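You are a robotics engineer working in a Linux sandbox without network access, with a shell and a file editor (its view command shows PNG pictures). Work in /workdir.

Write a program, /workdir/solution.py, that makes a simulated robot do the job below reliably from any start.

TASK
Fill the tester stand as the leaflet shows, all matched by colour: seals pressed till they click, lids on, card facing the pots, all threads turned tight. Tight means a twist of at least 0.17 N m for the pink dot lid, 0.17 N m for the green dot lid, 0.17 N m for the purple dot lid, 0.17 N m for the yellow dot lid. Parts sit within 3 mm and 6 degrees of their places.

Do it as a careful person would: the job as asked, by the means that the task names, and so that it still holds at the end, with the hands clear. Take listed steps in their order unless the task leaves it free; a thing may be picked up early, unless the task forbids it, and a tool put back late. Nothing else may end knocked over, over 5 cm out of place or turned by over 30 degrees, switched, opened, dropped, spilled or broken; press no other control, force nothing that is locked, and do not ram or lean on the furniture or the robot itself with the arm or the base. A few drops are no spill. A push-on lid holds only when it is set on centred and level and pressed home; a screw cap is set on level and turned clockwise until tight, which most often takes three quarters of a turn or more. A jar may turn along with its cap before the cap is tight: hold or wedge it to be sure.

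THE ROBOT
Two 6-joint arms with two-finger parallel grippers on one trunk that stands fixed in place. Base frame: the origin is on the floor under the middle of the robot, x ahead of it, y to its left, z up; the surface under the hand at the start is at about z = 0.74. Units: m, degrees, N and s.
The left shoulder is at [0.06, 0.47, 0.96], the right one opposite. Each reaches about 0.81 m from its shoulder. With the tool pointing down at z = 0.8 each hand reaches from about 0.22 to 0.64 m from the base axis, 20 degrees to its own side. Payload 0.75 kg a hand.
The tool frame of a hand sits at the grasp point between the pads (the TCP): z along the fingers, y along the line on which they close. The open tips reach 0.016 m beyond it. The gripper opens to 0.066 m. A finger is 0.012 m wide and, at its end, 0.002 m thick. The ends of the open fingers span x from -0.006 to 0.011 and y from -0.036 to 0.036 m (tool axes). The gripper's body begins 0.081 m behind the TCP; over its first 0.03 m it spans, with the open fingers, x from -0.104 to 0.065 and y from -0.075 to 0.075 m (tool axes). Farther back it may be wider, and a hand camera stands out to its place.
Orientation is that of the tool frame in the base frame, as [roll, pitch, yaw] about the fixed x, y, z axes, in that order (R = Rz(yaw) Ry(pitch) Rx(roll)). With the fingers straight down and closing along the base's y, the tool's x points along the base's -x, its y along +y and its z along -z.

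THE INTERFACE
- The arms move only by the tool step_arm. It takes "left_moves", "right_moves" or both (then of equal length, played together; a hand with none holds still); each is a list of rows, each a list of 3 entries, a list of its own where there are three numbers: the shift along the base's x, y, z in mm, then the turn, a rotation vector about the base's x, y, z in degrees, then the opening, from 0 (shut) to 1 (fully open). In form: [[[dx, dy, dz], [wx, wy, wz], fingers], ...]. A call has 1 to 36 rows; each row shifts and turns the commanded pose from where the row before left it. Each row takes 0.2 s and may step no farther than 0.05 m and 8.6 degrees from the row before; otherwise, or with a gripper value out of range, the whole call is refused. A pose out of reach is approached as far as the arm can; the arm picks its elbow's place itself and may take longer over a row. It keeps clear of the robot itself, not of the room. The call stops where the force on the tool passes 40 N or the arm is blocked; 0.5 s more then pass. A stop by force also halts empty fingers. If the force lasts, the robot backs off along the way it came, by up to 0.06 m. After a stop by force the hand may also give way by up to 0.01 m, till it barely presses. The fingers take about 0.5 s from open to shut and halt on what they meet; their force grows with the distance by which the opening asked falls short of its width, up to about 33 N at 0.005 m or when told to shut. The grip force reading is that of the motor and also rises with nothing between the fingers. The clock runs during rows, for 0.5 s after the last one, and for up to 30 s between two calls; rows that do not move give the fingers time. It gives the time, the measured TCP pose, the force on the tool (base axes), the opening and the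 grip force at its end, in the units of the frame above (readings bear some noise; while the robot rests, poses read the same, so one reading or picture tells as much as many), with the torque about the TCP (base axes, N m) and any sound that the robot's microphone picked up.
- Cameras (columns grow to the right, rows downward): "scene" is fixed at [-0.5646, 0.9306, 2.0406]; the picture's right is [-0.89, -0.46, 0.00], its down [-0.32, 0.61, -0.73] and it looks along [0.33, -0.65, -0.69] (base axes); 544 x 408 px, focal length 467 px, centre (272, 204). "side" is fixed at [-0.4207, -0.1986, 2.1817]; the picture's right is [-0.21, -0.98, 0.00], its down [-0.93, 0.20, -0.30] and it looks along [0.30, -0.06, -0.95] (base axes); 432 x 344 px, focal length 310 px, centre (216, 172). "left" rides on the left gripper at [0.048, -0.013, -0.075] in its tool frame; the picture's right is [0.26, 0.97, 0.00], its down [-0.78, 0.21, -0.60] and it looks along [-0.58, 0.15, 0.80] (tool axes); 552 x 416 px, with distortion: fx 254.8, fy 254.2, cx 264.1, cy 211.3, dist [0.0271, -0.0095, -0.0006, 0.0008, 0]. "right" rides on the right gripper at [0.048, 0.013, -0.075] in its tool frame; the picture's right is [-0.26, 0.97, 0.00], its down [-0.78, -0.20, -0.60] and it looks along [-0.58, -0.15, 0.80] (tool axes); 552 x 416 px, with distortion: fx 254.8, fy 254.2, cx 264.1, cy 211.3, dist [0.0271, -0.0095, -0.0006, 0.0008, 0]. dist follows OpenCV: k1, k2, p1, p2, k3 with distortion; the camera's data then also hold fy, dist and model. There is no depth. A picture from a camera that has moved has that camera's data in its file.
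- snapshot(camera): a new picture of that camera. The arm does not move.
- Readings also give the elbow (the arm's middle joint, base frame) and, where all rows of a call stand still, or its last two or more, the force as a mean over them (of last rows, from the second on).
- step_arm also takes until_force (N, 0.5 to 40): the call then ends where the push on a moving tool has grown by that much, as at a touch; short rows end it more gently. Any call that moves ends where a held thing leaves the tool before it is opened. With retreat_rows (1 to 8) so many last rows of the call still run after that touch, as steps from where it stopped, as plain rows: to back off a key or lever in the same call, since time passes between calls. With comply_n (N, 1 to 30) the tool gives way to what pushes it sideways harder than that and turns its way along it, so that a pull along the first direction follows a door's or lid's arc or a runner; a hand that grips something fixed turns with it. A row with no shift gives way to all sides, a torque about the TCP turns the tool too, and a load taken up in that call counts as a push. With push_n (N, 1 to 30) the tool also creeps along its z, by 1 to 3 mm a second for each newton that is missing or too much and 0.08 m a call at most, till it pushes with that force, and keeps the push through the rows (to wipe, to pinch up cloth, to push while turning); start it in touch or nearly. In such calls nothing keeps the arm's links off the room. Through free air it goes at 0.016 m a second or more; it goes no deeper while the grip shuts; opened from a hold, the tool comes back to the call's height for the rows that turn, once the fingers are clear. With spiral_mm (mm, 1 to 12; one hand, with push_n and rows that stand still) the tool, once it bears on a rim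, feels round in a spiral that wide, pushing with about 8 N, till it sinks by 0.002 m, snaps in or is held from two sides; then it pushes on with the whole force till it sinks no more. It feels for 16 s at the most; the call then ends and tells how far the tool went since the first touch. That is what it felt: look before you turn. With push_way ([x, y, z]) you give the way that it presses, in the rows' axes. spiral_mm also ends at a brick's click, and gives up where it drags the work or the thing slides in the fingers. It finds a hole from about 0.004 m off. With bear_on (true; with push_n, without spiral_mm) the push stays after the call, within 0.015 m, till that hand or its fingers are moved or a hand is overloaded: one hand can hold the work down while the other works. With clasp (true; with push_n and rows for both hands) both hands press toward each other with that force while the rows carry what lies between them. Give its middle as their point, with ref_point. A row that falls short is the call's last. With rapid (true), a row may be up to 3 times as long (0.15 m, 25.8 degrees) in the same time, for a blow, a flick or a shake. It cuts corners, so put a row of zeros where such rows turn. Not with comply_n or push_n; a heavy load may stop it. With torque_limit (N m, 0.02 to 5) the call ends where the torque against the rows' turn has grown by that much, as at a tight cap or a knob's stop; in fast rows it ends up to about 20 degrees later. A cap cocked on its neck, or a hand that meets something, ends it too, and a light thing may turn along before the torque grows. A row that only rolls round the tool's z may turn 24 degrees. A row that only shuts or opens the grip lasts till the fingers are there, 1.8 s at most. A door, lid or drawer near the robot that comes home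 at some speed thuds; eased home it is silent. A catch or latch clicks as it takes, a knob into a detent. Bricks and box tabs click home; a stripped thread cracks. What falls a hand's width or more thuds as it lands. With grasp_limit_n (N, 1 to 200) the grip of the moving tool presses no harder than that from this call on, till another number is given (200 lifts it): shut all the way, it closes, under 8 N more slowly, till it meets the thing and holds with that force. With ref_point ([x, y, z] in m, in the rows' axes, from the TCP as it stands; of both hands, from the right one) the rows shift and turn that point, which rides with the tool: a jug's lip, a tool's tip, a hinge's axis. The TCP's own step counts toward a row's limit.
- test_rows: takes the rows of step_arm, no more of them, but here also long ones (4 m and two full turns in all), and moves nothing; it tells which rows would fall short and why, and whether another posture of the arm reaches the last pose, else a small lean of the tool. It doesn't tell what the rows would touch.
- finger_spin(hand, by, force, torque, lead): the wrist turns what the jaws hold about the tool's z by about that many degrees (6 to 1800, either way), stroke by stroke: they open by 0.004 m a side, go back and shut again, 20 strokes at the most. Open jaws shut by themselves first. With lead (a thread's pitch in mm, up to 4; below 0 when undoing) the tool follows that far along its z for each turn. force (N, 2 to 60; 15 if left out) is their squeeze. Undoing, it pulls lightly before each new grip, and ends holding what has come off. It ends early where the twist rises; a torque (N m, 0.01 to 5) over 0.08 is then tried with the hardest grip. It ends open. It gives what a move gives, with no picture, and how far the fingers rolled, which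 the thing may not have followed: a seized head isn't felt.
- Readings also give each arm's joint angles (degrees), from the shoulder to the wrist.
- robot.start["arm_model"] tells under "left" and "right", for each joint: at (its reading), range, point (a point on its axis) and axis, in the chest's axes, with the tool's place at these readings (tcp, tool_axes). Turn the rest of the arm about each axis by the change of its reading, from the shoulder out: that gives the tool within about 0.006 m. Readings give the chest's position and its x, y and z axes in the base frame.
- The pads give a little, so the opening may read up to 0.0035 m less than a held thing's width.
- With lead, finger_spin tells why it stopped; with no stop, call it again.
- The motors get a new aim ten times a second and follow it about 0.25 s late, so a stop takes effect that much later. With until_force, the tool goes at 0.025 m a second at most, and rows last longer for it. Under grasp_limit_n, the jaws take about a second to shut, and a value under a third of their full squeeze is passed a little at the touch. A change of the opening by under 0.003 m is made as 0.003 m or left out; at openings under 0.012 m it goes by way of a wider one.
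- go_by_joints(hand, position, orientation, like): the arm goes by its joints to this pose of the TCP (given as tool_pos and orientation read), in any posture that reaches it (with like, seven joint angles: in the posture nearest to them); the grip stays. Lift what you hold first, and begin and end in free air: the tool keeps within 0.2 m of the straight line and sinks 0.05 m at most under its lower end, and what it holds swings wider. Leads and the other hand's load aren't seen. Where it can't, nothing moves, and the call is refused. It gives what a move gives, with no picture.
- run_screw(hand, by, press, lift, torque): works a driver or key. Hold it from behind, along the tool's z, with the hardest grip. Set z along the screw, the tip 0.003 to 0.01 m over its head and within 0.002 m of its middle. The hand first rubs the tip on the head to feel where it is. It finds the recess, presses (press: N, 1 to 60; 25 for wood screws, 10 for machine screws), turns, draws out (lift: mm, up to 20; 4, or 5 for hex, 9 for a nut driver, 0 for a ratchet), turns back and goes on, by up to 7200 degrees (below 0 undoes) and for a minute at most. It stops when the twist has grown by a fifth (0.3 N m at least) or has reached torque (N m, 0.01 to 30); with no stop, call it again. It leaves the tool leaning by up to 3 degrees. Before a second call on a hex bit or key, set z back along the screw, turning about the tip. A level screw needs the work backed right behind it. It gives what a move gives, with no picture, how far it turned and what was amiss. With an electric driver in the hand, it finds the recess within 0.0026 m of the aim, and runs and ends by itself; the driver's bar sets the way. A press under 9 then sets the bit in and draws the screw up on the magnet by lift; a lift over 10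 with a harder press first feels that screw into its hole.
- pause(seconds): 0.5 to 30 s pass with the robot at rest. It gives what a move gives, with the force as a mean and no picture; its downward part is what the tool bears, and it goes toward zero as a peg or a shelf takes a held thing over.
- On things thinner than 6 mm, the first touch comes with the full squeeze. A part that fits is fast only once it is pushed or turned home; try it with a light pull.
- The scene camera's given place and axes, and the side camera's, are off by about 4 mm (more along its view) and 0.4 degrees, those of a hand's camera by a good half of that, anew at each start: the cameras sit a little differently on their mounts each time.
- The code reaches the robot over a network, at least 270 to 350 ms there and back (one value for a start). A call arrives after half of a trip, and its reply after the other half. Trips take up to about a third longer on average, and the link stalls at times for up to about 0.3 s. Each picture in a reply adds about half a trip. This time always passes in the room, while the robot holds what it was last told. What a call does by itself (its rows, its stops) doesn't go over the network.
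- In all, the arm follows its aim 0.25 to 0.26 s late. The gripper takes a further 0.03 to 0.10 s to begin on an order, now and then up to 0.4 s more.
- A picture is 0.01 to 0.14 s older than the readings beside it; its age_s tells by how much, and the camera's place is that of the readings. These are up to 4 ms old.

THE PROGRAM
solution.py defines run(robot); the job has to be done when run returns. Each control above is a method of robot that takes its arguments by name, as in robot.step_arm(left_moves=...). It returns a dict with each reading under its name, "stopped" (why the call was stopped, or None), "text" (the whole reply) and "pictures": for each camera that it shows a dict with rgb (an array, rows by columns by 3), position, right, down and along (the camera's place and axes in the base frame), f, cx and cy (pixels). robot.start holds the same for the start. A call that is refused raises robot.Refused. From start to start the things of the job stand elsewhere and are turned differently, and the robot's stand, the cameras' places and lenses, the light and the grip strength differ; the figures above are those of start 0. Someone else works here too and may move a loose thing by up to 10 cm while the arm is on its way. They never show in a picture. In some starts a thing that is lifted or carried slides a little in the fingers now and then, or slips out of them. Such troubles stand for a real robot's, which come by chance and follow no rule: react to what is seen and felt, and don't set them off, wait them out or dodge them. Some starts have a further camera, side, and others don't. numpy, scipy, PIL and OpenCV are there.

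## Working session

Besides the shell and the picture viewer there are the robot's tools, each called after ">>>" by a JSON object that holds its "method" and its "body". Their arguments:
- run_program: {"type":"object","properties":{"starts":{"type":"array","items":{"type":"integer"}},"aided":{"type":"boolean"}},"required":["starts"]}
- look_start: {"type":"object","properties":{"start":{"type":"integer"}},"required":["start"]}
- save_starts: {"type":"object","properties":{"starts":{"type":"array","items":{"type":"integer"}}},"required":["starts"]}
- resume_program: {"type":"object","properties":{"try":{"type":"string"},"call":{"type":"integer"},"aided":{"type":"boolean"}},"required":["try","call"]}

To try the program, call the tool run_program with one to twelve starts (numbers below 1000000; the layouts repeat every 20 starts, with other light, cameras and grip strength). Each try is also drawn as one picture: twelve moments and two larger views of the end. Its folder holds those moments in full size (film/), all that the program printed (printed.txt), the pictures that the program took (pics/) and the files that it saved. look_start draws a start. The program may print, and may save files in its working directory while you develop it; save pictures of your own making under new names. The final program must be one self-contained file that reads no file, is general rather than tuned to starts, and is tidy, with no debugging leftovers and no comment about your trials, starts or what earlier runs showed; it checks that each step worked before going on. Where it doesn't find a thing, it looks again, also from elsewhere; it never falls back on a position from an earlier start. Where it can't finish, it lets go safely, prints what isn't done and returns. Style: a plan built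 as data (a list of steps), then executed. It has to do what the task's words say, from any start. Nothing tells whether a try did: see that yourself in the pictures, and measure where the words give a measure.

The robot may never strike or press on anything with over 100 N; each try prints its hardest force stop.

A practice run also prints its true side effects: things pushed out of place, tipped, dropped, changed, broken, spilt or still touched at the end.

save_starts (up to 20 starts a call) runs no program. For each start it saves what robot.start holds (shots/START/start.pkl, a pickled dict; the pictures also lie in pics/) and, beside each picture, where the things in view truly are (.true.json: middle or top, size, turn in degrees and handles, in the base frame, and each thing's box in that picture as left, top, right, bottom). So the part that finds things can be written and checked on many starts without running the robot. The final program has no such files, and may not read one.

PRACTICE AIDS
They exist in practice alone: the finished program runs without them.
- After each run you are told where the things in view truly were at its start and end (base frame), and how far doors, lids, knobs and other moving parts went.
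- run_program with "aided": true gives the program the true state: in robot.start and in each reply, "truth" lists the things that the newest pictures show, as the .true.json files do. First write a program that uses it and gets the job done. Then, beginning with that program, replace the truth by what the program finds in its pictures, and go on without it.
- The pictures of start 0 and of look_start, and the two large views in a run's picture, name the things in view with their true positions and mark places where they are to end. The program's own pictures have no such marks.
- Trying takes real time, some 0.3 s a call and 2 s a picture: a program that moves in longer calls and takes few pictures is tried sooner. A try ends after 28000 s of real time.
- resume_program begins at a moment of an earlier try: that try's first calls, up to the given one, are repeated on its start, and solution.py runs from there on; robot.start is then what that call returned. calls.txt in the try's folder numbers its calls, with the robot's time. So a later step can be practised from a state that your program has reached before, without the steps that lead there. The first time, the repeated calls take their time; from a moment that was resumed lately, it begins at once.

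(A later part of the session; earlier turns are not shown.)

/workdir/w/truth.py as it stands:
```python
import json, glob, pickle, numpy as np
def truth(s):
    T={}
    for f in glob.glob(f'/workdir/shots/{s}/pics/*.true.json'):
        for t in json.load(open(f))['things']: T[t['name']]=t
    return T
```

```bash
cd /workdir/w; cat vis.py; cat sv.py lg.py vd.py
```

```text
# ---------------------------------------------------------------- the things

TABLE, TRAY_FLOOR = 0.74, 0.744
COLOURS = ('pink', 'green', 'purple', 'yellow')
MATERIALS = COLOURS + ('wood', 'grey', 'dark', 'black')
WOOD, DARK = MATERIALS.index('wood'), MATERIALS.index('dark')
CHROMA = np.array([[1, -1, 0], [1, 1, -2]]) / np.sqrt([[2], [6]])
HUES = np.array([[0.45, 0.17], [-0.42, 0.03], [0.18, -0.33], [0.2, 0.9], [0.16, 0.4], [0.02, 0.05], [0.2, 0.35], [0.1, 0.2]])
BRIGHTNESS = np.array([0, 0, 0, 0, 0, 0, -0.45, -1.0])

DECK, WELL_FLOOR, RAIL_TOP, FILM = 0.0198, 0.0123, 0.0283, 1e-5
WELLS = {colour: np.array([(k - 1.5) * 0.074, -0.0074, WELL_FLOOR]) for k, colour in enumerate(COLOURS)}
SLOT, TAG_Y = np.array([0.0, 0.047, DECK]), -0.0445


class Solid:
    """An upright cylinder (a radius) or box (two half sizes). A hollow one is cut out of those listed before it."""

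    def __init__(self, material, size, low, high, at=(0, 0), hollow=False):
        self.material, self.hollow = MATERIALS.index(material), hollow
        self.radius = size if np.isscalar(size) else None
        self.centre = np.array([at[0], at[1], (low + high) / 2])
        self.half = np.r_[np.broadcast_to(size, 2), (high - low) / 2]

    def span(self, eye, rays):
        """How far along each ray it enters and leaves."""
        eye = eye - self.centre
        with np.errstate(all='ignore'):
            a, b = (-self.half - eye) / rays, (self.half - eye) / rays
            near, far = np.minimum(a, b).max(1), np.maximum(a, b).min(1)
            if self.radius:
                square, linear = (rays[:, :2] ** 2).sum(1), rays[:, :2] @ eye[:2]
                root = np.sqrt(linear ** 2 - square * (eye[:2] @ eye[:2] - self.radius ** 2))
                near, far = np.maximum(near, (-linear - root) / square), np.minimum(far, (-linear + root) / square)
        return near, far

    def outline(self, eye):
        """Pairs of neighbouring points along its edges, as seen from the eye."""
        if self.radius:
            def rim(degrees, z):
                return np.c_[self.radius * np.cos(np.radians(degrees)), self.radius * np.sin(np.radians(degrees)), z + 0 * degrees]
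            towards = eye - self.centre
            side = np.degrees(np.arccos(min(self.radius / (norm(towards[:2]) + 1e-9), 1)))
            ring = np.arange(0, 360, 6.0)
            pairs = [np.stack([rim(ring, z), rim(ring + 0.1, z)], 1) for z in (-self.half[2], self.half[2])]
            lines = [(rim(np.array([bearing(towards) + s]), 0)[0], 2) for s in (-side, side)]
        else:
            pairs = []
            lines = [(np.roll([0, a, b], axis) * self.half, axis) for axis in range(3) for a in (-1, 1) for b in (-1, 1)]
        for middle, axis in lines:
            count = int(min(self.half[axis] / 0.001, 20 + self.half[axis] / 0.006))
            steps = (2 * np.arange(count) + 1.0 - count) / max(count, 1) * self.half[axis]
            pairs.append(middle + (steps[:, None] + [0, 1e-4])[..., None] * np.eye(3)[axis])
        return np.concatenate(pairs) + self.centre

    def distance(self, points):
        d = np.abs(points - self.centre)
        d = np.c_[norm(d[:, :2], axis=1) - self.radius, d[:, 2] - self.half[2]] if self.radius else d - self.half
        return norm(np.maximum(d, 0), axis=1) + np.minimum(d.max(1), 0)


def solids_of(kind, colour):
    """The shape of a thing, above the middle of its underside."""
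    if kind == 'pot':
        return [Solid(colour, 0.0241, 0.0015, 0.03), Solid(colour, 0.0212, 0.03, 0.042),
                Solid(colour, 0.0188, 0.03, 0.042 + FILM, hollow=True), Solid('grey', 0.0188, 0.03, 0.0328)]
    if kind == 'seal':
        return [Solid(colour, 0.0209, 0.0047, 0.0063), Solid(colour, 0.0065, 0.0063, 0.016)]
    if kind == 'lid':
        return [Solid('grey', 0.0247, 0, 0.024), Solid(colour, 0.0168, 0.024, 0.024 + FILM)]
    if kind == 'card':
        return [Solid('dark', (0.075, 0.001), 0, 0.08), Solid('black', (0.075, 0.001), 0.08, 0.1)]
    solids = [Solid('wood', (0.15, 0.055), 0, DECK), Solid('dark', (0.15, 0.008), DECK, RAIL_TOP, SLOT)]
    for tag, well in WELLS.items():
        solids += [Solid(tag, (0.018, 0.006), DECK, DECK + FILM, (well[0], TAG_Y)),
                   Solid('dark', 0.025, WELL_FLOOR - FILM, DECK + FILM, well, hollow=True),
                   Solid('wood', 0.0251, WELL_FLOOR - 0.001, WELL_FLOOR, well)]
    return solids


class Thing:
    def __init__(self, kind, colour=None):
        self.kind, self.colour, self.solids = kind, colour, solids_of(kind, colour)
        self.name = f'{colour} {kind}' if colour else kind
        self.p, self.R = None, np.eye(3)

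    def local(self, points):
        return (points - self.p) @ self.R

    def world(self, points):
        return np.asarray(points) @ self.R.T + self.p

    @property
    def yaw(self):
        return bearing(self.R[:, 0])


def displace(things, shift, spin, pivot):
    for thing in things:
        thing.p, thing.R = spin @ (thing.p - pivot) + pivot + shift, spin @ thing.R


def materials_seen(things, eye, rays):
    """The material that each ray meets first; the table where it meets nothing."""
    nearest, seen = np.full(len(rays), np.inf), np.full(len(rays), WOOD)
    for thing in things:
        origin, ways = thing.local(eye), rays @ thing.R
        depth, material = np.full(len(rays), np.inf), seen.copy()
        for solid in thing.solids:
            near, far = solid.span(origin, ways)
            hit = (near <= depth) & (depth < far) if solid.hollow else (0 < near) & (near < far) & (near < depth)
            depth[hit], material[hit] = (far if solid.hollow else near)[hit], solid.material
        seen, nearest = np.where(depth < nearest, material, seen), np.minimum(depth, nearest)
    return seen


def contrast(a, b):
    """The step in log colour from material a to b: in hue beside a colour, in brightness beside a dark part."""
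    coloured = np.minimum(a, b) < WOOD
    return np.where(coloured[:, None], (HUES[b] - HUES[a]) @ CHROMA, (BRIGHTNESS[b] - BRIGHTNESS[a])[:, None])


# ---------------------------------------------------------------- the hand cameras

def nominal_mount(hand):
    side = -1 if hand == 'left' else 1
    right, along = np.array([-side * 0.2561, 0.9666, 0]), np.array([-0.5769, -side * 0.1528, 0.8024])
    return np.array([0.048, side * 0.013, -0.075]), Rotation.from_matrix(np.c_[right, np.cross(along, right), along]).as_matrix()


def finger_edges(width):
    """Pairs of points on the fingers' outlines (tool axes), so ordered that the finger lies to their right in a picture."""
    pairs = []
    for s in (-1, 1):
        for a, b, count in (([0.01295, 0.01241, -0.00613], [0.00842, 0.00329, 0.01587], 14), ([0.0069, 0, 0.01587], [0.0004, 0, 0.01587], 8),
                            ([-0.00106, 0, 0.01587], [-0.01547, 0.00397, -0.02413], 16)):
            t = (np.arange(count)[:, None] + 0.5) / count + [0, -s * 1e-3]
            pairs.append((a + t[..., None] * np.subtract(b, a) + [0, width / 2, 0]) * [1, s, 1])
    return np.concatenate(pairs)


class View:
    """A hand camera's picture, with the place of the camera and the part that the fingers hide."""

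    def __init__(self, picture, p, R, mount, width):
        self.picture = picture
        self.rgb = cv2.GaussianBlur(picture['rgb'].astype(np.float32), (0, 0), 0.8) + 12
        self.log = np.log(cv2.GaussianBlur(self.rgb, (0, 0), 1.0))
        self.K = np.array([[picture['f'], 0, picture['cx']], [0, picture['fy'], picture['cy']], [0, 0, 1]])
        self.eye, self.axes = p + R @ mount[0], R @ mount[1]
        self.clear = np.ones(self.rgb.shape[:2], np.float32)
        finger = np.array([[0.0088, -0.0002, 0.0162], [-0.0013, -0.0002, 0.0162], [0.0088, 0.0036, 0.0162],
                           [0.025, 0.038, -0.046], [-0.034, 0.002, -0.075], [-0.02, 0.07, -0.075]])
        for s in (-1, 1) if width is not None else ():
            corners = self.pixels((finger + [0, width / 2, 0]) * [1, s, 1] @ R.T + p)
            cv2.fillConvexPoly(self.clear, cv2.convexHull(corners.astype(np.int32)), 0)
        self.clear = cv2.erode(self.clear, np.ones((5, 5)), borderValue=0)

    def pixels(self, points):
        c = (points - self.eye) @ self.axes
        x, y = (c[..., k] / np.maximum(c[..., 2], 0.002) for k in (0, 1))
        k1, k2, p1, p2, k3 = self.picture['dist']
        r2 = np.minimum(x * x + y * y, 3)
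        scale = 1 + r2 * (k1 + r2 * (k2 + r2 * k3))
        bent = np.stack([x * scale + 2 * p1 * x * y + p2 * (r2 + 2 * x * x), y * scale + p1 * (r2 + 2 * y * y) + 2 * p2 * x * y], -1)
        return np.clip(bent * self.K.diagonal()[:2] + self.K[:2, 2], -2e4, 2e4)

    def on_plane(self, pixel, z):
        ray = self.axes @ np.r_[cv2.undistortPoints(np.float64([[pixel]]), self.K, np.float64(self.picture['dist']))[0, 0], 1]
        return self.eye + ray * (z - self.eye[2]) / min(ray[2], -0.05)

    @staticmethod
    def sample(image, pixels):
        return cv2.remap(image, pixels.astype(np.float32), None, cv2.INTER_LINEAR)

    def normals(self, pairs):
        tangent = np.diff(self.pixels(pairs), axis=1)[:, 0]
        return tangent[:, ::-1] * [-1, 1] / (norm(tangent, axis=1, keepdims=True) + 1e-12)

    def edges(self, body, others):
        """Points on the body's edges that should show in the picture, their normals there and the colour step across them."""
        pairs = np.concatenate([thing.world(solid.outline(thing.local(self.eye))) for thing in body for solid in thing.solids])
        pairs = pairs[self.sample(self.clear, self.pixels(pairs[:, :1]))[:, 0] > 0.99] if len(pairs) else pairs
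        rays = pairs[:, 0] - self.eye
        across = np.cross(rays, pairs[:, 1] - pairs[:, 0])
        across *= (norm(rays, axis=1) / (norm(across, axis=1) + 1e-15) / self.K[0, 0])[:, None]
        seen = materials_seen(body + others, self.eye, np.concatenate([rays + across * k for k in (-1.5, -0.1, 0.1, 1.5)])).reshape(4, -1)
        steps = contrast(seen[1], seen[2])
        keep = (seen[0] == seen[1]) & (seen[2] == seen[3]) & steps.any(1)
        return pairs[keep, 0], self.normals(pairs[keep]), steps[keep]

    def search(self, points, normals, steps, reach):
        """Where each edge is met along its normal, and how strongly: 1 is the expected step."""
        along = np.arange(-reach - 2, reach + 2.1, 0.5)
        pixels = self.pixels(points)
        lines = pixels[:, None] + along[:, None] * normals[:, None]
        profile = self.sample(self.rgb, lines)
        profile = (profile / (profile.mean(1, keepdims=True) + 1e-6) * (steps / (steps ** 2).sum(1, keepdims=True))[:, None]).sum(2)
        clear = self.sample(self.clear, lines) > 0.99
        slope = 1.6 * (profile[:, 4:] - profile[:, :-4]) * (clear[:, 4:] & clear[:, :-4])
        before, peak, after, along = slope[:, :-2], slope[:, 1:-1], slope[:, 2:], along[3:-3]
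        peaks = np.maximum(peak, 0) * (peak >= before) * (peak > after)
        best = np.arange(len(points)), (np.sqrt(peaks) * np.exp(-0.5 * (along / reach) ** 2)).argmax(1)
        offset = along[best[1]] + np.clip(0.25 * (before - after)[best] / np.minimum((before - 2 * peak + after)[best], -1e-9), -0.5, 0.5)
        return pixels + offset[:, None] * normals, peaks[best]

    def slide(self, points, normals, steps, shifts):
        """The one of the shifts at which the edges fit the picture best."""
        some = slice(None, None, len(points) // 160 + 1)
        pixels, score = self.pixels(points[some] + shifts[:, None]), 0
        sides = [pixels + k * normals[some] for k in (-3, 3)]
        score = ((self.sample(self.log, sides[1]) - self.sample(self.log, sides[0])) * steps[some]).sum(2) / (steps[some] ** 2).sum(1)
        score = np.clip(score, -0.3, 0.6) * (self.sample(self.clear, sides[0]) * self.sample(self.clear, sides[1]) > 0.99)
        return shifts[score.sum(1).argmax()]

    def fit(self, model, pivot, freedom, reaches=(7, 4, 2.5, 2)):
        """Fits a rigid motion about the pivot to the edges that model(shift, spin) gives.

        The columns of freedom are the likely motions (m, degrees). Returns the motion and the share of edges found.
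        """
        x, support = np.zeros(freedom.shape[1]), 0.0
        for reach in reaches:
            motion = freedom @ x
            points, normals, steps = model(motion[:3], turn(motion[3:]))
            if len(points) < 12:
                return motion, 0.0
            found, strength = self.search(points, normals, steps, reach)
            pixels = self.pixels(points)
            miss = ((found - pixels) * normals).sum(1)
            slopes = np.array([((self.pixels(points + 1e-3 * (f[:3] + np.cross(np.radians(f[3:]), points - pivot))) - pixels) * normals).sum(1)
                               for f in freedom.T]).T / 1e-3
            change = np.zeros_like(x)
            for k in range(8):
                weight = np.clip(2.5 * strength - 0.25, 0, 1) / (1 + ((miss - slopes @ change) / (reach * 0.8 ** k)) ** 2) ** 2 / 4
                change = np.linalg.solve(slopes.T @ (slopes * weight[:, None]) + np.eye(len(x)), slopes.T @ (weight * miss) - x)
            x += change
            met = (strength > 0.2) & (np.abs(miss - slopes @ change) < 1.3)
            groups = [group for group in (steps.sum(1) ** 2 < 1e-6, steps.sum(1) ** 2 >= 1e-6) if group.sum() >= 12]
            support = min([met[group].mean() for group in groups], default=0.0)
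        return freedom @ x, support

    def match(self, body, others, pivot, freedom, within=0.0):
        """Moves the body to where the picture shows it, searching so far over the table first. Returns as fit does."""
        if within:
            edges = self.edges(body, others)
            if len(edges[0]) < 12:
                return np.zeros(6), 0.0
            step = max(0.009 * norm(edges[0].mean(0) - self.eye), within / 20)
            grid = np.arange(-(within // step), within // step + 1) * step
            displace(body, self.slide(*edges, np.array([[x, y, 0] for x in grid for y in grid])), np.eye(3), pivot)
        start = [(thing.p, thing.R) for thing in body]

        def model(shift, spin):
            for thing, pose in zip(body, start):
                thing.p, thing.R = pose
            displace(body, shift, spin, pivot)
            return self.edges(body, others)

        motion, support = self.fit(model, pivot, freedom)
        model(motion[:3], turn(motion[3:]))
        return motion, support

    def labels(self):
        """The nearest material by hue for each pixel, or -1 where it is hidden or too dark to tell."""
        label = norm((self.log @ CHROMA.T)[:, :, None] - HUES[:DARK], axis=3).argmin(2)
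        return np.where((self.clear > 0) & (self.rgb.max(2) > 45), label, -1)

    def blobs(self, colour, z, least, most):
        """The middles of the patches of that colour whose size on the plane at z lies between the given widths."""
        _, _, boxes, _ = cv2.connectedComponentsWithStats(np.uint8(self.labels() == MATERIALS.index(colour)))
        middles = []
        for left, top, wide, high, area in boxes[1:]:
            middle = self.on_plane((left + wide / 2 - 0.5, top + high / 2 - 0.5), z)
            if area > 15 and least < max(wide, high) * ((middle - self.eye) @ self.axes[:, 2]) / self.K[0, 0] < most:
                middles.append(middle)
        return middles
from vd import *
# sv.py cols scale run:n,n,n ...
cols,S=int(sys.argv[1]),float(sys.argv[2]); ims=[]
for a in sys.argv[3:]:
    run,ns=a.split(':'); V=load(run); ims+=[show(V[int(n)],S) for n in ns.split(',')]
sheet(ims,cols)
import pickle,sys,numpy as np
run=sys.argv[1]; run='/workdir/runs/%03d_start%s'%(int(run.split('_')[0]),run.split('_')[1]); h=sys.argv[2]; a,b=int(sys.argv[3]),int(sys.argv[4]); L=pickle.load(open(run+'/log.pkl','rb'))
for i in range(a,min(b+1,len(L))):
    n,k,r=L[i]
    if h+'_tool_pos' not in r: print(i,n); continue
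    o=''
    for nm in sys.argv[5:]:
        for t in r.get('truth',[]):
            if t['name']==nm: o+=' %s y%d t%d'%(t['centre'],t['yaw'],t['tilt'])
    print(i,'%.0f'%r['time_s'],str(r[h+'_tool_pos']).replace(' ',''),str(r[h+'_orientation']).replace(' ',''),'w%.1f'%(r[h+'_gripper_width']*1e3),'F',np.round(r[h+'_wrist_force']).astype(int).tolist(),r[h+'_torque'][2],r['stopped'] or '',r.get('heard') or '',o)
# offline helpers
import sys,pickle,time
exec(open('/workdir/w/core.py').read()); exec(open('/workdir/w/vis.py').read())
from truth import truth
np.set_printoptions(precision=4, suppress=True, linewidth=200)
def rpy(v): return Rotation.from_euler('xyz',v,degrees=True).as_matrix()
def camR(p): return Rotation.from_matrix(np.c_[p['right'],p['down'],p['along']]).as_matrix()
def views(run):
    L=pickle.load(open(f'/workdir/runs/{run}/log.pkl','rb')); out=[]; last={}; T={}
    for i,(tag,c,r) in enumerate(L):
        last.update({k:v for k,v in r.items() if k!='pictures'})
        for t in r.get('truth',[]): T[t['name']]=t
        for h,p in r.get('pictures',{}).items():
            if h in('left','right') and h+'_tool_pos' in last: out.append((h,p,dict(last),dict(T),i))
    return out
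H={'pot':.042,'seal':.016,'lid':.024,'card':.1,'stand':.028}
def things(T):
    out={}
    for n,t in T.items():
        w=n.split(); k=w[-1]
        if k not in H: continue
        th=Thing(k,w[0] if w[0] in COLOURS else None); th.p=np.array(t['centre'],float)-[0,0,H[k]/2]; th.R=rz(t['yaw'])
        if k=='card': th.R=th.R@turn([-t['tilt'],0,0]); th.p=np.array(t['centre'],float)-th.R[:,2]*.05
        out[th.name]=th
    return out
def calibrate(pic,h,w):
    t,R=nominal_mount(h); v=View(pic,np.zeros(3),np.eye(3),(t,R),None); pairs=finger_edges(w)
    n=v.normals(pairs); st=np.full((len(pairs),3),-.6); g=np.arange(-7,7.1,1)*1e-3
    s=v.slide(pairs[:,0],n,st,np.array([[x,y,z] for x in g for y in g for z in g[::2]]))
    m,sup=v.fit(lambda sh,sp:(pairs[:,0]+s+sh,n,st),np.zeros(3),np.eye(6)[:,:3]*.003)
    return -(s+m[:3]),sup
def overlay(v,body,others,S=2,mask=True):
    im=cv2.resize(np.ascontiguousarray(v.picture['rgb'][:,:,::-1]),None,fx=S,fy=S,interpolation=cv2.INTER_CUBIC)
    if mask:
        for c in cv2.findContours(np.uint8(v.clear>0),cv2.RETR_LIST,cv2.CHAIN_APPROX_SIMPLE)[0]: cv2.polylines(im,[(c*S).astype(np.int32)],True,(255,255,0),1)
    P,n,st=v.edges(body,others)
    if len(P):
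        f,s=v.search(P,n,st,2); px=v.pixels(P); ok=(s>.2)&(norm(f-px,axis=1)<1.3)
        for q,o in zip(px,ok): cv2.circle(im,tuple(((q+.5)*S*16-8).round().astype(int).tolist()),14,(255,0,0) if o else (0,0,255),-1,cv2.LINE_AA,4)
    return im
def sheet(ims,cols,out='/workdir/w/a.png'):
    ims=list(ims)
    while len(ims)%cols: ims.append(np.zeros_like(ims[0]))
    cv2.imwrite(out,np.vstack([np.hstack(ims[i:i+cols]) for i in range(0,len(ims),cols)]))
import glob
def load(run):
    run='/workdir/runs/%03d_start%s'%(int(run.split('_')[0]),run.split('_')[1]); out={}
    for d in pickle.load(open(run+'/views.pkl','rb')):
        v=View(d['picture'],*d['pose'],d['mount'],d['width']); v.__dict__.update({k:d[k] for k in d if k!='picture'}); out[v.n]=v
    return out
def mk(name,pose):
    w=name.split(); t=Thing(w[-1],w[0] if len(w)>1 else None); t.p,t.R=pose; return t
def show(v,S=1,mask=False):
    if not v.fits: im=cv2.resize(np.ascontiguousarray(v.picture['rgb'][:,:,::-1]),None,fx=S,fy=S)
    else:
        name,st,en,body,eye=v.fits[-1]; v.eye,v.axes=eye; names={n for f in v.fits for n in f[3]}; T={n:mk(n,p) for n,p in en.items()}
        im=overlay(v,[T[n] for n in names if n in T] or list(T.values())[:1],[t for n,t in T.items() if n not in names],S,mask)
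    cv2.putText(im,f'{v.n}{v.hand[0]}',(4,16),0,.6,(0,255,255),2); return im
```

```bash
cd /workdir/runs; ls; ls 018_start10; cat 018_start10/trace.txt | cut -c1-170
```

```text
002_start0
003_start0
004_start0
005_start3
006_start10
007_start10
008_start0
008_start10
008_start3
009_start0
009_start3
010_start10
011_start10
012_start10
013_start10
014_start10
015_start10
016_start10
017_start1
017_start10
017_start17
018_start1
018_start10
018_start17
calls.txt
film
film.png
free.png
log.pkl
pics
plays.pkl
printed.txt
solution.py
states.pkl
trace.txt
views.pkl
[0 0s] ===== 0 survey
[0 0s] find stand left
[4 7s]   l see stand [1.0] d tilt0.5 err[-4.1,-1.8,0.6] yaw-0.5
[4 7s] find_roll left
[6 9s]   l see stand [1.0] d[1.8,-1.4,1.0] tilt0.4 err[-0.1,-3.3,1.0] yaw-0.5
[8 12s]   l see stand [1.0] d[-1.3,-0.2,-0.6] tilt0.2 err[-2.3,-2.3,-0.6] yaw-0.6
[8 12s] left lean[ 0.5 -0.2  0. ] roll-0.1 rise-0.9 [[-1.5,-1.2,0.2],[-1.5,-1.2,0.2],[-1.5,-1.2,0.1]]
[10 15s] find pink pot
[12 17s]   l see pink pot [0.82] d tilt0.0 err[-0.0,-2.2,0.5]
[12 17s]   l see green pot [0.85] d tilt0.0 err[0.5,-2.2,0.0]
[12 17s]   l see purple pot [0.86] d tilt0.0 err[1.0,-2.1,0.7]
[12 17s]   l see yellow pot [0.54, 0.15] NO
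[12 17s]   l see card [] NO
[12 17s] find yellow pot
[14 20s]   l see yellow pot [0.52, 0.14] NO
[16 22s]   l see yellow pot [0.84] d tilt0.0 err[-1.2,-2.6,0.6]
[16 22s]   l see card [0.74, 0.72, 0.41, 0.26, 0.3, 0.26, 0.26, 0.29] d tilt1.4 err[-5.0,-3.4,-0.0] yaw-0.6
[16 22s] find stand right
[19 29s]   r see stand [0.81] d[-0.6,-8.6,-4.8] tilt2.0 err[-2.2,-11.3,-4.8] yaw4.0
[19 29s] find_roll right
[21 31s]   r see stand [0.96] d[4.0,7.5,0.7] tilt0.5 err[-1.3,4.8,0.7] yaw4.5
[23 34s]   r see stand [0.78] d[-8.0,-11.6,-1.3] tilt0.5 err[-8.0,-8.2,-1.3] yaw4.5
[23 34s] right lean[ 1.6 -1.3  0. ] roll4.3 rise1.7 [[2.1,1.8,-4.7],[2.1,1.8,-4.7],[2.1,1.8,-4.7]]
[25 37s] find pink seal
[27 40s]   r see pink seal [0.35, 1.0] d tilt0.0 err[-0.2,-2.2,0.6]
[27 40s]   r see green seal [1.0] d tilt0.0 err[-0.7,-3.7,0.4]
[27 40s]   r see purple seal [0.84] d tilt0.0 err[-142.6,-84.6,-0.1]
[27 40s]   r see yellow seal [1.0] d tilt0.0 err[-0.4,-3.4,1.0]
[27 40s]   r see pink lid [1.0] d tilt0.0 err[0.8,-3.3,-1.5]
[27 40s]   r see green lid [0.29, 1.0] d tilt0.0 err[1.7,-2.1,-0.9]
[27 40s]   r see purple lid [1.0] d tilt0.0 err[0.4,-4.1,-0.0]
[27 40s]   r see yellow lid [0.37, 1.0] d tilt0.0 err[1.5,-2.7,-1.3]
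[27 40s] ===== 1 bring_stand
[27 40s] choose_berth
[27 40s] berth [0.24 0.02 0.74]
[27 40s] drag_stand
[28 44s] approach left stand
[31 49s]   l see stand [0.01] NO
[31 49s] find stand
[34 53s]   l see stand [0.0, 1.0] d[12.5,59.0,-0.2] tilt0.3 err[0.1,-3.7,-0.2] yaw-0.3
[34 53s] TROUBLE the stand is not where it was
[34 53s] let_go left
[36 57s]   z 0.9996
[36 57s] drag_stand
[36 57s] approach left stand
[39 62s]   l see stand [0.96] d[0.1,4.6,0.5] tilt0.1 err[-0.5,-0.2,0.5] yaw0.3
[39 62s]   q [-45.  46.  65.  -0.  68.  36.] left lean[ 0.3 -0.1  0. ] roll-0.1 rise-1.0
[39 62s] settle
[42 67s]   settled off [-0.6,0.4,-0.5]
[49 86s] find stand left
[52 91s]   l see stand [0.02, 0.95] d[5.3,-1.8,1.0] tilt0.7 err[-3.4,-3.5,1.0] yaw0.3
[52 91s] stand [0.2467 0.0248 0.74  ] -89 true (array([0.248, 0.026, 0.74 ]), -89.0, 0)
[52 91s] ===== 2 set_on pot pink
[52 91s] choose_grasp pink pot
[52 91s]   grasp left [  0. -19.  -2.]
[52 91s] approach left pink pot
[55 97s]   l see pink pot [0.8] d[-0.4,2.0,-1.2] tilt0.0 err[-0.4,-0.2,-0.6]
[55 97s]   q [-18.  14. 120.  -1.  45.   2.] left lean[0.9 0.2 0. ] roll-0.1 rise-1.5
[55 97s] settle
[58 102s]   settled off [0.7,-0.2,-0.8]
[61 105s] see_held left
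[61 105s]   l see pink pot [0.74] d[-0.6,0.2,-0.5] tilt0.8 err[-1.4,-0.3,-1.5]
[61 105s]   held [4.0,0.0,33.5] w 0.0476
[65 110s]   l see stand [0.99] d[-0.9,-0.4,-0.3] tilt0.2 err[-2.2,-1.6,-0.3] yaw0.4
[65 110s] see_held left
[65 110s]   l see pink pot [0.79] d[0.4,0.0,-0.3] tilt0.3 err[-2.9,-2.6,-0.2]
[65 110s]   held [3.6,0.1,33.7] w 0.0476
[68 114s]   l see stand [0.91] d[0.6,0.2,-0.2] tilt0.1 err[-1.3,-1.5,-0.2] yaw0.5
[68 114s] see_held left
[68 114s]   l see pink pot [0.72] d[0.1,-0.0,-0.1] tilt0.5 err[-1.7,-1.5,-0.8]
[68 114s]   held [3.6,0.1,33.8] w 0.0476
[70 118s] let_go left
[72 121s]   z 0.7856
[74 123s]   l see stand [0.87] d[0.2,-0.7,-0.6] tilt1.0 err[-1.1,-2.2,-0.6] yaw0.5
[74 123s]   l see pink pot [0.81] d[-0.4,0.9,0.1] tilt1.3 err[-3.2,-0.6,0.4]
[74 123s] ===== 3 set_on pot yellow
[74 123s] choose_grasp yellow pot
[74 123s]   grasp left [  0. -39.  -2.]
[74 123s] approach left yellow pot
[78 129s]   l see yellow pot [0.86] d[-0.5,1.9,0.3] tilt0.0 err[-1.7,-0.7,0.9]
[78 129s]   q [-39.  10. 128.  -1.  41.   1.] left lean[ 0.4  0.9 -0. ] roll-0.1 rise0.4
[78 129s] settle
[81 134s]   settled off [-0.7,1.8,-2.0]
[84 137s] see_held left
[84 137s]   l see yellow pot [0.94] d[0.5,-0.3,-0.1] tilt0.7 err[-0.7,-1.2,0.1]
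[84 137s]   held [1.6,0.1,32.3] w 0.0476
[88 143s]   l see stand [1.0] d[-1.3,0.7,3.4] tilt1.0 err[-3.9,-0.5,3.4] yaw-0.0
[88 143s] see_held left
[88 143s]   l see yellow pot [0.78] d[0.0,0.0,-0.1] tilt0.7 err[-3.1,-1.8,-0.5]
[88 143s]   held [1.6,0.1,32.4] w 0.0476
[91 147s]   l see stand [0.99] d[-0.7,0.0,-0.3] tilt0.1 err[-3.0,-0.9,-0.3] yaw0.1
[91 147s] see_held left
[91 147s]   l see yellow pot [0.71] d[1.1,0.1,-0.9] tilt0.8 err[-2.2,-1.2,-1.4]
[91 147s]   held [0.5,0.2,33.3] w 0.0476
[93 149s]   l see stand [0.99] d[-0.0,0.3,0.1] tilt0.1 err[-2.9,-0.6,0.1] yaw0.2
[93 149s] see_held left
[93 149s]   l see yellow pot [0.6, 0.58, 0.37, 0.59, 0.57, 0.15, 0.34, 0.3] d[0.4,0.0,-2.1] tilt0.3 err[-1.1,-0.8,-3.3]
[93 149s]   held [0.2,0.2,35.4] w 0.0476
[95 154s] let_go left
[97 157s]   z 0.7859
[99 159s]   l see stand [0.82] d[0.8,0.6,-1.1] tilt0.6 err[-2.1,-1.0,-1.1] yaw0.1
[99 159s]   l see yellow pot [0.79] d[-1.2,1.3,0.2] tilt1.8 err[-3.5,0.1,0.5]
[99 159s] ===== 4 set_on seal pink
[99 159s] choose_grasp pink seal
[99 159s]   grasp right [18. 33. 44.]
[101 166s] approach right pink seal
[104 170s]   r see pink seal [0.95] d[-0.6,0.7,1.0] tilt0.0 err[-0.9,-1.5,1.5]
[104 170s]   q [34. 30. 98. -3. 35. -1.] right lean[ 1.6 -1.3  0. ] roll4.3 rise1.7
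[104 170s] settle
[107 175s]   settled off [0.3,0.1,0.4]
[110 178s] see_held right
[110 178s]   r see pink seal [0.97] d[0.7,0.4,0.4] tilt0.5 err[-0.5,-1.1,2.0]
[110 178s]   held [6.4,-0.0,23.9] w 0.0128
[114 184s]   r see stand [0.76] d[6.3,-1.8,1.9] tilt0.6 err[3.3,-2.9,1.9] yaw0.5
[114 184s] see_held right
[114 184s]   r see pink seal [0.97] d[0.1,0.0,-0.7] tilt2.0 err[2.5,-2.8,2.3]
[114 184s]   held [6.5,-0.1,24.5] w 0.0128
[117 188s]   r see stand [0.77] d[-0.0,-0.4,-0.8] tilt0.5 err[2.2,-3.5,-0.8] yaw0.4
[117 188s] see_held right
[117 188s]   r see pink seal [0.82] d[0.0,0.1,-0.3] tilt0.6 err[2.7,-3.4,1.0]
[117 188s]   held [6.5,-0.1,24.8] w 0.0128
[119 192s] let_go right
[121 194s]   z 0.8181
[123 196s]   r see stand [0.71] d[0.1,-2.0,-2.0] tilt0.3 err[2.9,-5.8,-2.0] yaw0.7
[123 196s]   r see pink seal [1.0] d[0.2,0.1,-0.3] tilt0.5 err[3.0,-4.5,0.0]
[123 196s] ===== 5 press_seal pink
[125 202s] approach left stand
[128 206s]   l see stand [0.87] d[-5.4,3.1,0.2] tilt0.3 err[-1.9,-2.3,0.2] yaw0.4
[128 206s]   q [-61.  17. 109.  -1.  53. -62.] left lean[ 0.6  0.3 -0. ] roll-0.1 rise-1.3
[128 206s] settle
[131 212s]   settled off [0.4,-0.9,-0.4]
[133 214s]   >> heard: snap
[135 217s] ===== 6 set_on seal yellow
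[135 217s] choose_grasp yellow seal
[135 217s]   grasp right [ 0. 44.  5.]
[137 222s] approach right yellow seal
[140 226s]   r see yellow seal [1.0] d[1.4,-0.7,2.5] tilt0.0 err[-0.0,-4.1,3.4]
[140 226s]   q [ 45.  25. 106.  -2.  50.  -2.] right lean[ 1.5 -1.2  0. ] roll4.3 rise2.4
[140 226s] settle
[143 231s]   settled off [0.5,-0.2,0.5]
[146 234s] see_held right
[146 234s]   r see yellow seal [1.0] d[0.3,0.0,0.4] tilt0.4 err[1.0,-4.1,2.2]
[146 234s]   held [2.6,-0.1,24.8] w 0.0128
[150 239s]   r see stand [0.82] d[1.1,-2.9,2.4] tilt0.6 err[-1.1,-5.5,2.4] yaw1.4
[150 239s] see_held right
[150 239s]   r see yellow seal [1.0] d[0.0,-0.0,-0.3] tilt0.5 err[2.7,-5.8,0.9]
[150 239s]   held [2.6,-0.2,25.1] w 0.0128
[153 242s]   r see stand [0.78] d[-0.5,0.9,0.8] tilt0.2 err[-0.6,-4.8,0.8] yaw1.5
[153 242s] see_held right
[153 242s]   r see yellow seal [0.92] d[0.4,-0.0,0.7] tilt0.6 err[3.0,-4.2,0.7]
[153 242s]   held [2.2,-0.2,24.4] w 0.0128
[155 245s]   r see stand [0.8] d[-0.2,-1.4,-0.8] tilt0.3 err[-0.6,-6.4,-0.8] yaw1.5
[155 245s] see_held right
[155 245s]   r see yellow seal [0.0, 0.0, 0.0, 0.0, 0.26, 0.0, 0.0, 0.24] NO
[155 245s]   held [2.2,-0.2,24.4] w 0.0128
[157 248s] let_go right
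[159 251s]   z 0.8148
[161 253s]   r see stand [0.84] d[1.0,0.6,-0.2] tilt0.2 err[0.6,-5.4,-0.2] yaw1.4
[161 253s]   r see yellow seal [1.0] d[-0.0,-0.2,-0.2] tilt0.1 err[3.2,-5.0,0.1]
[161 253s] ===== 7 press_seal yellow
[161 253s] approach right stand
[163 256s]   r see stand [0.83] d[-0.5,0.3,0.4] tilt0.1 err[0.5,-5.2,0.4] yaw1.4
[163 256s]   q [64. 24. 98. -0. 59. 58.] right lean[ 0.4 -1.6  0. ] roll4.3 rise-0.2
[163 256s] settle
[166 261s]   settled off [-0.6,0.4,-0.1]
[168 264s]   >> heard: snap
[170 266s] ===== 8 set_on lid pink
[170 266s] choose_grasp pink lid
[170 266s]   grasp right [15.  4. 64.]
[170 266s] approach right pink lid
[174 272s]   r see pink lid [1.0] d[1.6,0.3,2.5] tilt0.0 err[2.5,-2.9,1.1]
[174 272s]   q [ 40.  11. 131. -19.  28.  49.] right lean[ 0.4 -1.6  0. ] roll4.3 rise-0.2
[174 272s] settle
[177 277s]   settled off [-0.1,0.3,-0.6]
[180 280s] see_held right
[180 280s]   r see pink lid [0.95] d[1.1,-0.0,0.1] tilt1.3 err[0.8,-3.2,-1.2]
[180 280s]   held [7.5,-0.1,22.2] w 0.0494
[184 286s]   r see stand [0.73] d[4.4,1.2,0.3] tilt0.5 err[5.0,-4.1,0.3] yaw0.8
[184 286s] see_held right
[184 286s]   r see pink lid [0.91] d[-0.1,-0.1,-0.2] tilt0.6 err[2.5,-4.0,0.6]
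[184 286s]   held [7.7,-0.1,22.4] w 0.0486
[187 289s]   r see stand [0.76] d[0.2,-0.5,-0.8] tilt0.3 err[4.4,-4.7,-0.8] yaw0.9
[187 289s] see_held right
[187 289s]   r see pink lid [0.9] d[-0.0,-0.1,0.1] tilt0.7 err[2.2,-4.7,0.1]
[187 289s]   held [7.7,-0.0,22.3] w 0.0486
[189 293s] let_go right
[191 296s]   z 0.8118
[193 298s]   r see stand [0.86] d[-1.1,-0.3,1.9] tilt1.2 err[3.0,-5.1,1.9] yaw0.2
[193 298s]   r see pink lid [0.85] d[-0.2,0.2,0.0] tilt0.5 err[2.9,-2.7,0.3]
[193 298s] ===== 9 screw_lid pink
[195 304s] approach left stand
[198 308s]   l see stand [0.8] d[-6.2,0.7,1.3] tilt0.7 err[-2.4,-2.1,1.3] yaw0.4
[198 308s]   q [-61.  16. 111.  -1.  53. -62.] left lean[ 1.3  0.3 -0. ] roll-0.1 rise-2.0
[199 312s] settle
[202 316s]   settled off [0.1,-0.5,-0.5]
[205 323s] let_go left
[207 326s]   z 0.8066
[212 339s] let_go left
[214 342s]   z 0.8032
[216 346s] ===== 10 tighten_lid pink
[216 346s] tighten_lid pink
[216 346s] approach left stand
[218 349s]   l see stand [0.92] d[-0.1,0.0,-1.4] tilt1.3 err[-1.4,-1.4,-1.4] yaw0.0
[218 349s]   q [-61.  14. 111.  -2.  55. -61.] left lean[ 0.1  1.  -0. ] roll-0.1 rise-0.3
[218 349s] settle
[221 354s]   settled off [0.5,-0.3,-0.9]
[230 368s]   twists [0.26 0.28 0.34]
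[230 368s] ===== 11 set_on lid yellow
[230 368s] choose_grasp yellow lid
[230 368s]   grasp right [ 0. 29.  5.]
[232 372s] approach right yellow lid
[235 377s]   r see yellow lid [1.0] d[0.0,0.1,2.8] tilt0.0 err[1.6,-2.6,1.5]
[235 377s]   q [ 29.  27. 102.  -1.  53.  -3.] right lean[ 1.1 -2.5  0. ] roll4.3 rise0.7
[235 377s] settle
[238 382s]   settled off [-1.3,0.1,-1.9]
[241 385s] see_held right
[241 385s]   r see yellow lid [1.0] d[-0.7,-0.5,0.2] tilt0.9 err[0.6,-2.3,0.9]
[241 385s]   held [3.3,-0.1,20.9] w 0.0494
[245 390s]   r see stand [0.94] d[4.6,-1.9,3.4] tilt1.1 err[0.3,-3.1,3.4] yaw1.6
[245 390s] see_held right
[245 390s]   r see yellow lid [0.94] d[0.0,-0.0,0.0] tilt0.6 err[2.7,-4.5,0.6]
[245 390s]   held [3.3,-0.1,20.9] w 0.0494
[248 394s]   r see stand [0.85] d[-0.4,-0.4,-0.3] tilt0.2 err[-0.4,-5.3,-0.3] yaw1.4
[248 394s] see_held right
[248 394s]   r see yellow lid [1.0] d[-0.5,0.0,0.3] tilt0.8 err[1.4,-5.0,1.0]
[248 394s]   held [3.8,-0.0,20.5] w 0.0494
[250 398s] let_go right
[252 400s]   z 0.8089
[254 402s]   r see stand [0.9] d[0.5,0.3,-1.3] tilt0.2 err[0.4,-5.0,-1.3] yaw1.4
[254 402s]   r see yellow lid [0.14, 0.29, 0.29] NO
[254 402s] find yellow lid
[257 407s]   r see yellow lid [0.95] d[4.2,-1.7,-0.7] tilt0.0 err[7.2,-6.8,-0.4]
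[257 407s] TROUBLE the yellow lid does not sit right
[257 407s] let_go right
[259 411s]   z 1.0102
[259 411s] choose_grasp yellow lid
[259 411s]   grasp right [ 0. 63.  4.]
[259 411s] approach right yellow lid
[262 414s]   r see yellow lid [0.96] d[-3.8,1.2,1.5] tilt0.0 err[3.4,-5.7,1.1]
[262 414s]   q [64. 24. 98. -0. 61. -4.] right lean[ 0.5 -1.6  0. ] roll4.3 rise0.9
[262 414s] settle
[265 419s]   settled off [-0.2,-0.3,-0.1]
[268 422s] see_held right
[268 422s]   r see yellow lid [0.97] d[-0.3,-0.5,0.5] tilt1.9 err[3.1,-4.7,0.7]
[268 422s]   held [4.0,0.0,22.3] w 0.0488
[270 425s]   r see stand [0.76] d[-0.6,-0.2,0.7] tilt0.3 err[0.1,-5.1,0.7] yaw1.6
[270 425s] see_held right
[270 425s]   r see yellow lid [0.92] d[0.1,-0.0,0.1] tilt0.3 err[2.6,-4.6,0.5]
[270 425s]   held [4.0,-0.0,22.2] w 0.0488
[273 429s]   r see stand [0.83] d[-0.4,-0.2,0.4] tilt0.1 err[-0.6,-5.6,0.4] yaw1.5
[273 429s] see_held right
[273 429s]   r see yellow lid [0.92] d[0.1,-0.0,-0.0] tilt0.2 err[2.2,-5.2,0.3]
[273 429s]   held [3.9,-0.1,22.2] w 0.0488
[275 432s] let_go right
[277 436s]   z 0.8110
[279 437s]   r see stand [0.91] d[0.4,-0.9,-1.2] tilt0.1 err[-0.2,-5.4,-1.2] yaw1.3
[279 437s]   r see yellow lid [0.25, 0.33, 0.5] d[-1.5,0.1,1.7] tilt2.5 err[1.2,-5.7,2.0]
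[279 437s] ===== 12 screw_lid yellow
[279 437s] approach right stand
[281 440s]   r see stand [0.86] d[0.6,0.8,1.5] tilt0.0 err[0.2,-4.8,1.5] yaw1.3
[281 440s]   q [64. 23. 99. -1. 59. 58.] right lean[ 0.7 -1.3  0. ] roll4.3 rise-0.2
[282 444s] settle
[285 448s]   settled off [0.1,-0.6,0.0]
[288 455s] let_go right
[290 458s]   z 0.8059
[295 471s] let_go right
[297 474s]   z 0.8010
[299 478s] ===== 13 tighten_lid yellow
[299 478s] tighten_lid yellow
[299 478s] approach right stand
[301 480s]   r see stand [0.86] d[-0.8,-0.4,1.2] tilt1.1 err[-0.6,-4.2,1.2] yaw1.8
[301 480s]   q [64. 22. 98. -1. 60. 57.] right lean[ 0.4 -0.3  0. ] roll4.3 rise0.6
[301 480s] settle
[304 486s]   settled off [0.8,-0.7,-1.2]
[313 499s]   twists [0.3  0.3  0.31]
[313 499s] ===== 14 insert_card
[317 508s] approach left card
[320 510s]   l see card [0.56, 0.58, 0.65, 0.62, 0.03, 0.24, 0.03, 0.2] d[5.4,-17.2,-0.0] tilt1.7 err[0.4,-20.6,-0.1] yaw-0.0
[322 514s]   l see card [0.58, 0.6, 0.47, 0.57, 0.06, 0.08, 0.1, 0.19] d[-6.0,20.0,0.5] tilt2.2 err[-5.6,-0.6,0.5] yaw-0.4
[324 518s]   l see card [0.49, 0.69, 0.75, 0.59, 0.03, 0.24, 0.04, 0.2] d[10.7,-22.7,0.1] tilt3.8 err[5.1,-23.3,0.5] yaw-0.3
[324 518s] TROUBLE the card is not where it was
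[324 518s] let_go left
[326 523s]   z 0.8869
[329 526s] approach left card
[332 529s]   l see card [0.54, 0.56, 0.48, 0.61, 0.1, 0.2, 0.14, 0.19] d[-11.2,56.3,-0.4] tilt1.5 err[-6.1,33.0,0.1] yaw-1.1
[336 534s]   l see card [0.46, 0.69, 0.53, 0.67, 0.01, 0.01, 0.02, 0.45] d[5.8,-23.6,-0.3] tilt1.6 err[-0.2,9.4,-0.1] yaw-0.3
[338 538s]   l see card [0.8] d[1.2,-7.9,0.3] tilt2.5 err[0.9,1.5,0.1] yaw-0.1
[338 538s] TROUBLE the card is not where it was
[338 538s] let_go left
[340 542s]   z 0.8875
[340 542s] pip[-1,-2,0] t0 yep[0,0,0] t0 pis[-1,-2,36] t0 yes[0,0,36] t0 pil[-1,-2,32] t0 yel[0,0,32] t0 cac[-293,169,-16] t3
```

```bash
cd /workdir/w; python sv.py 3 0.9 18_10:320,322,324,332,338,27,254,155,279 && echo ok
```

```text
ok
```

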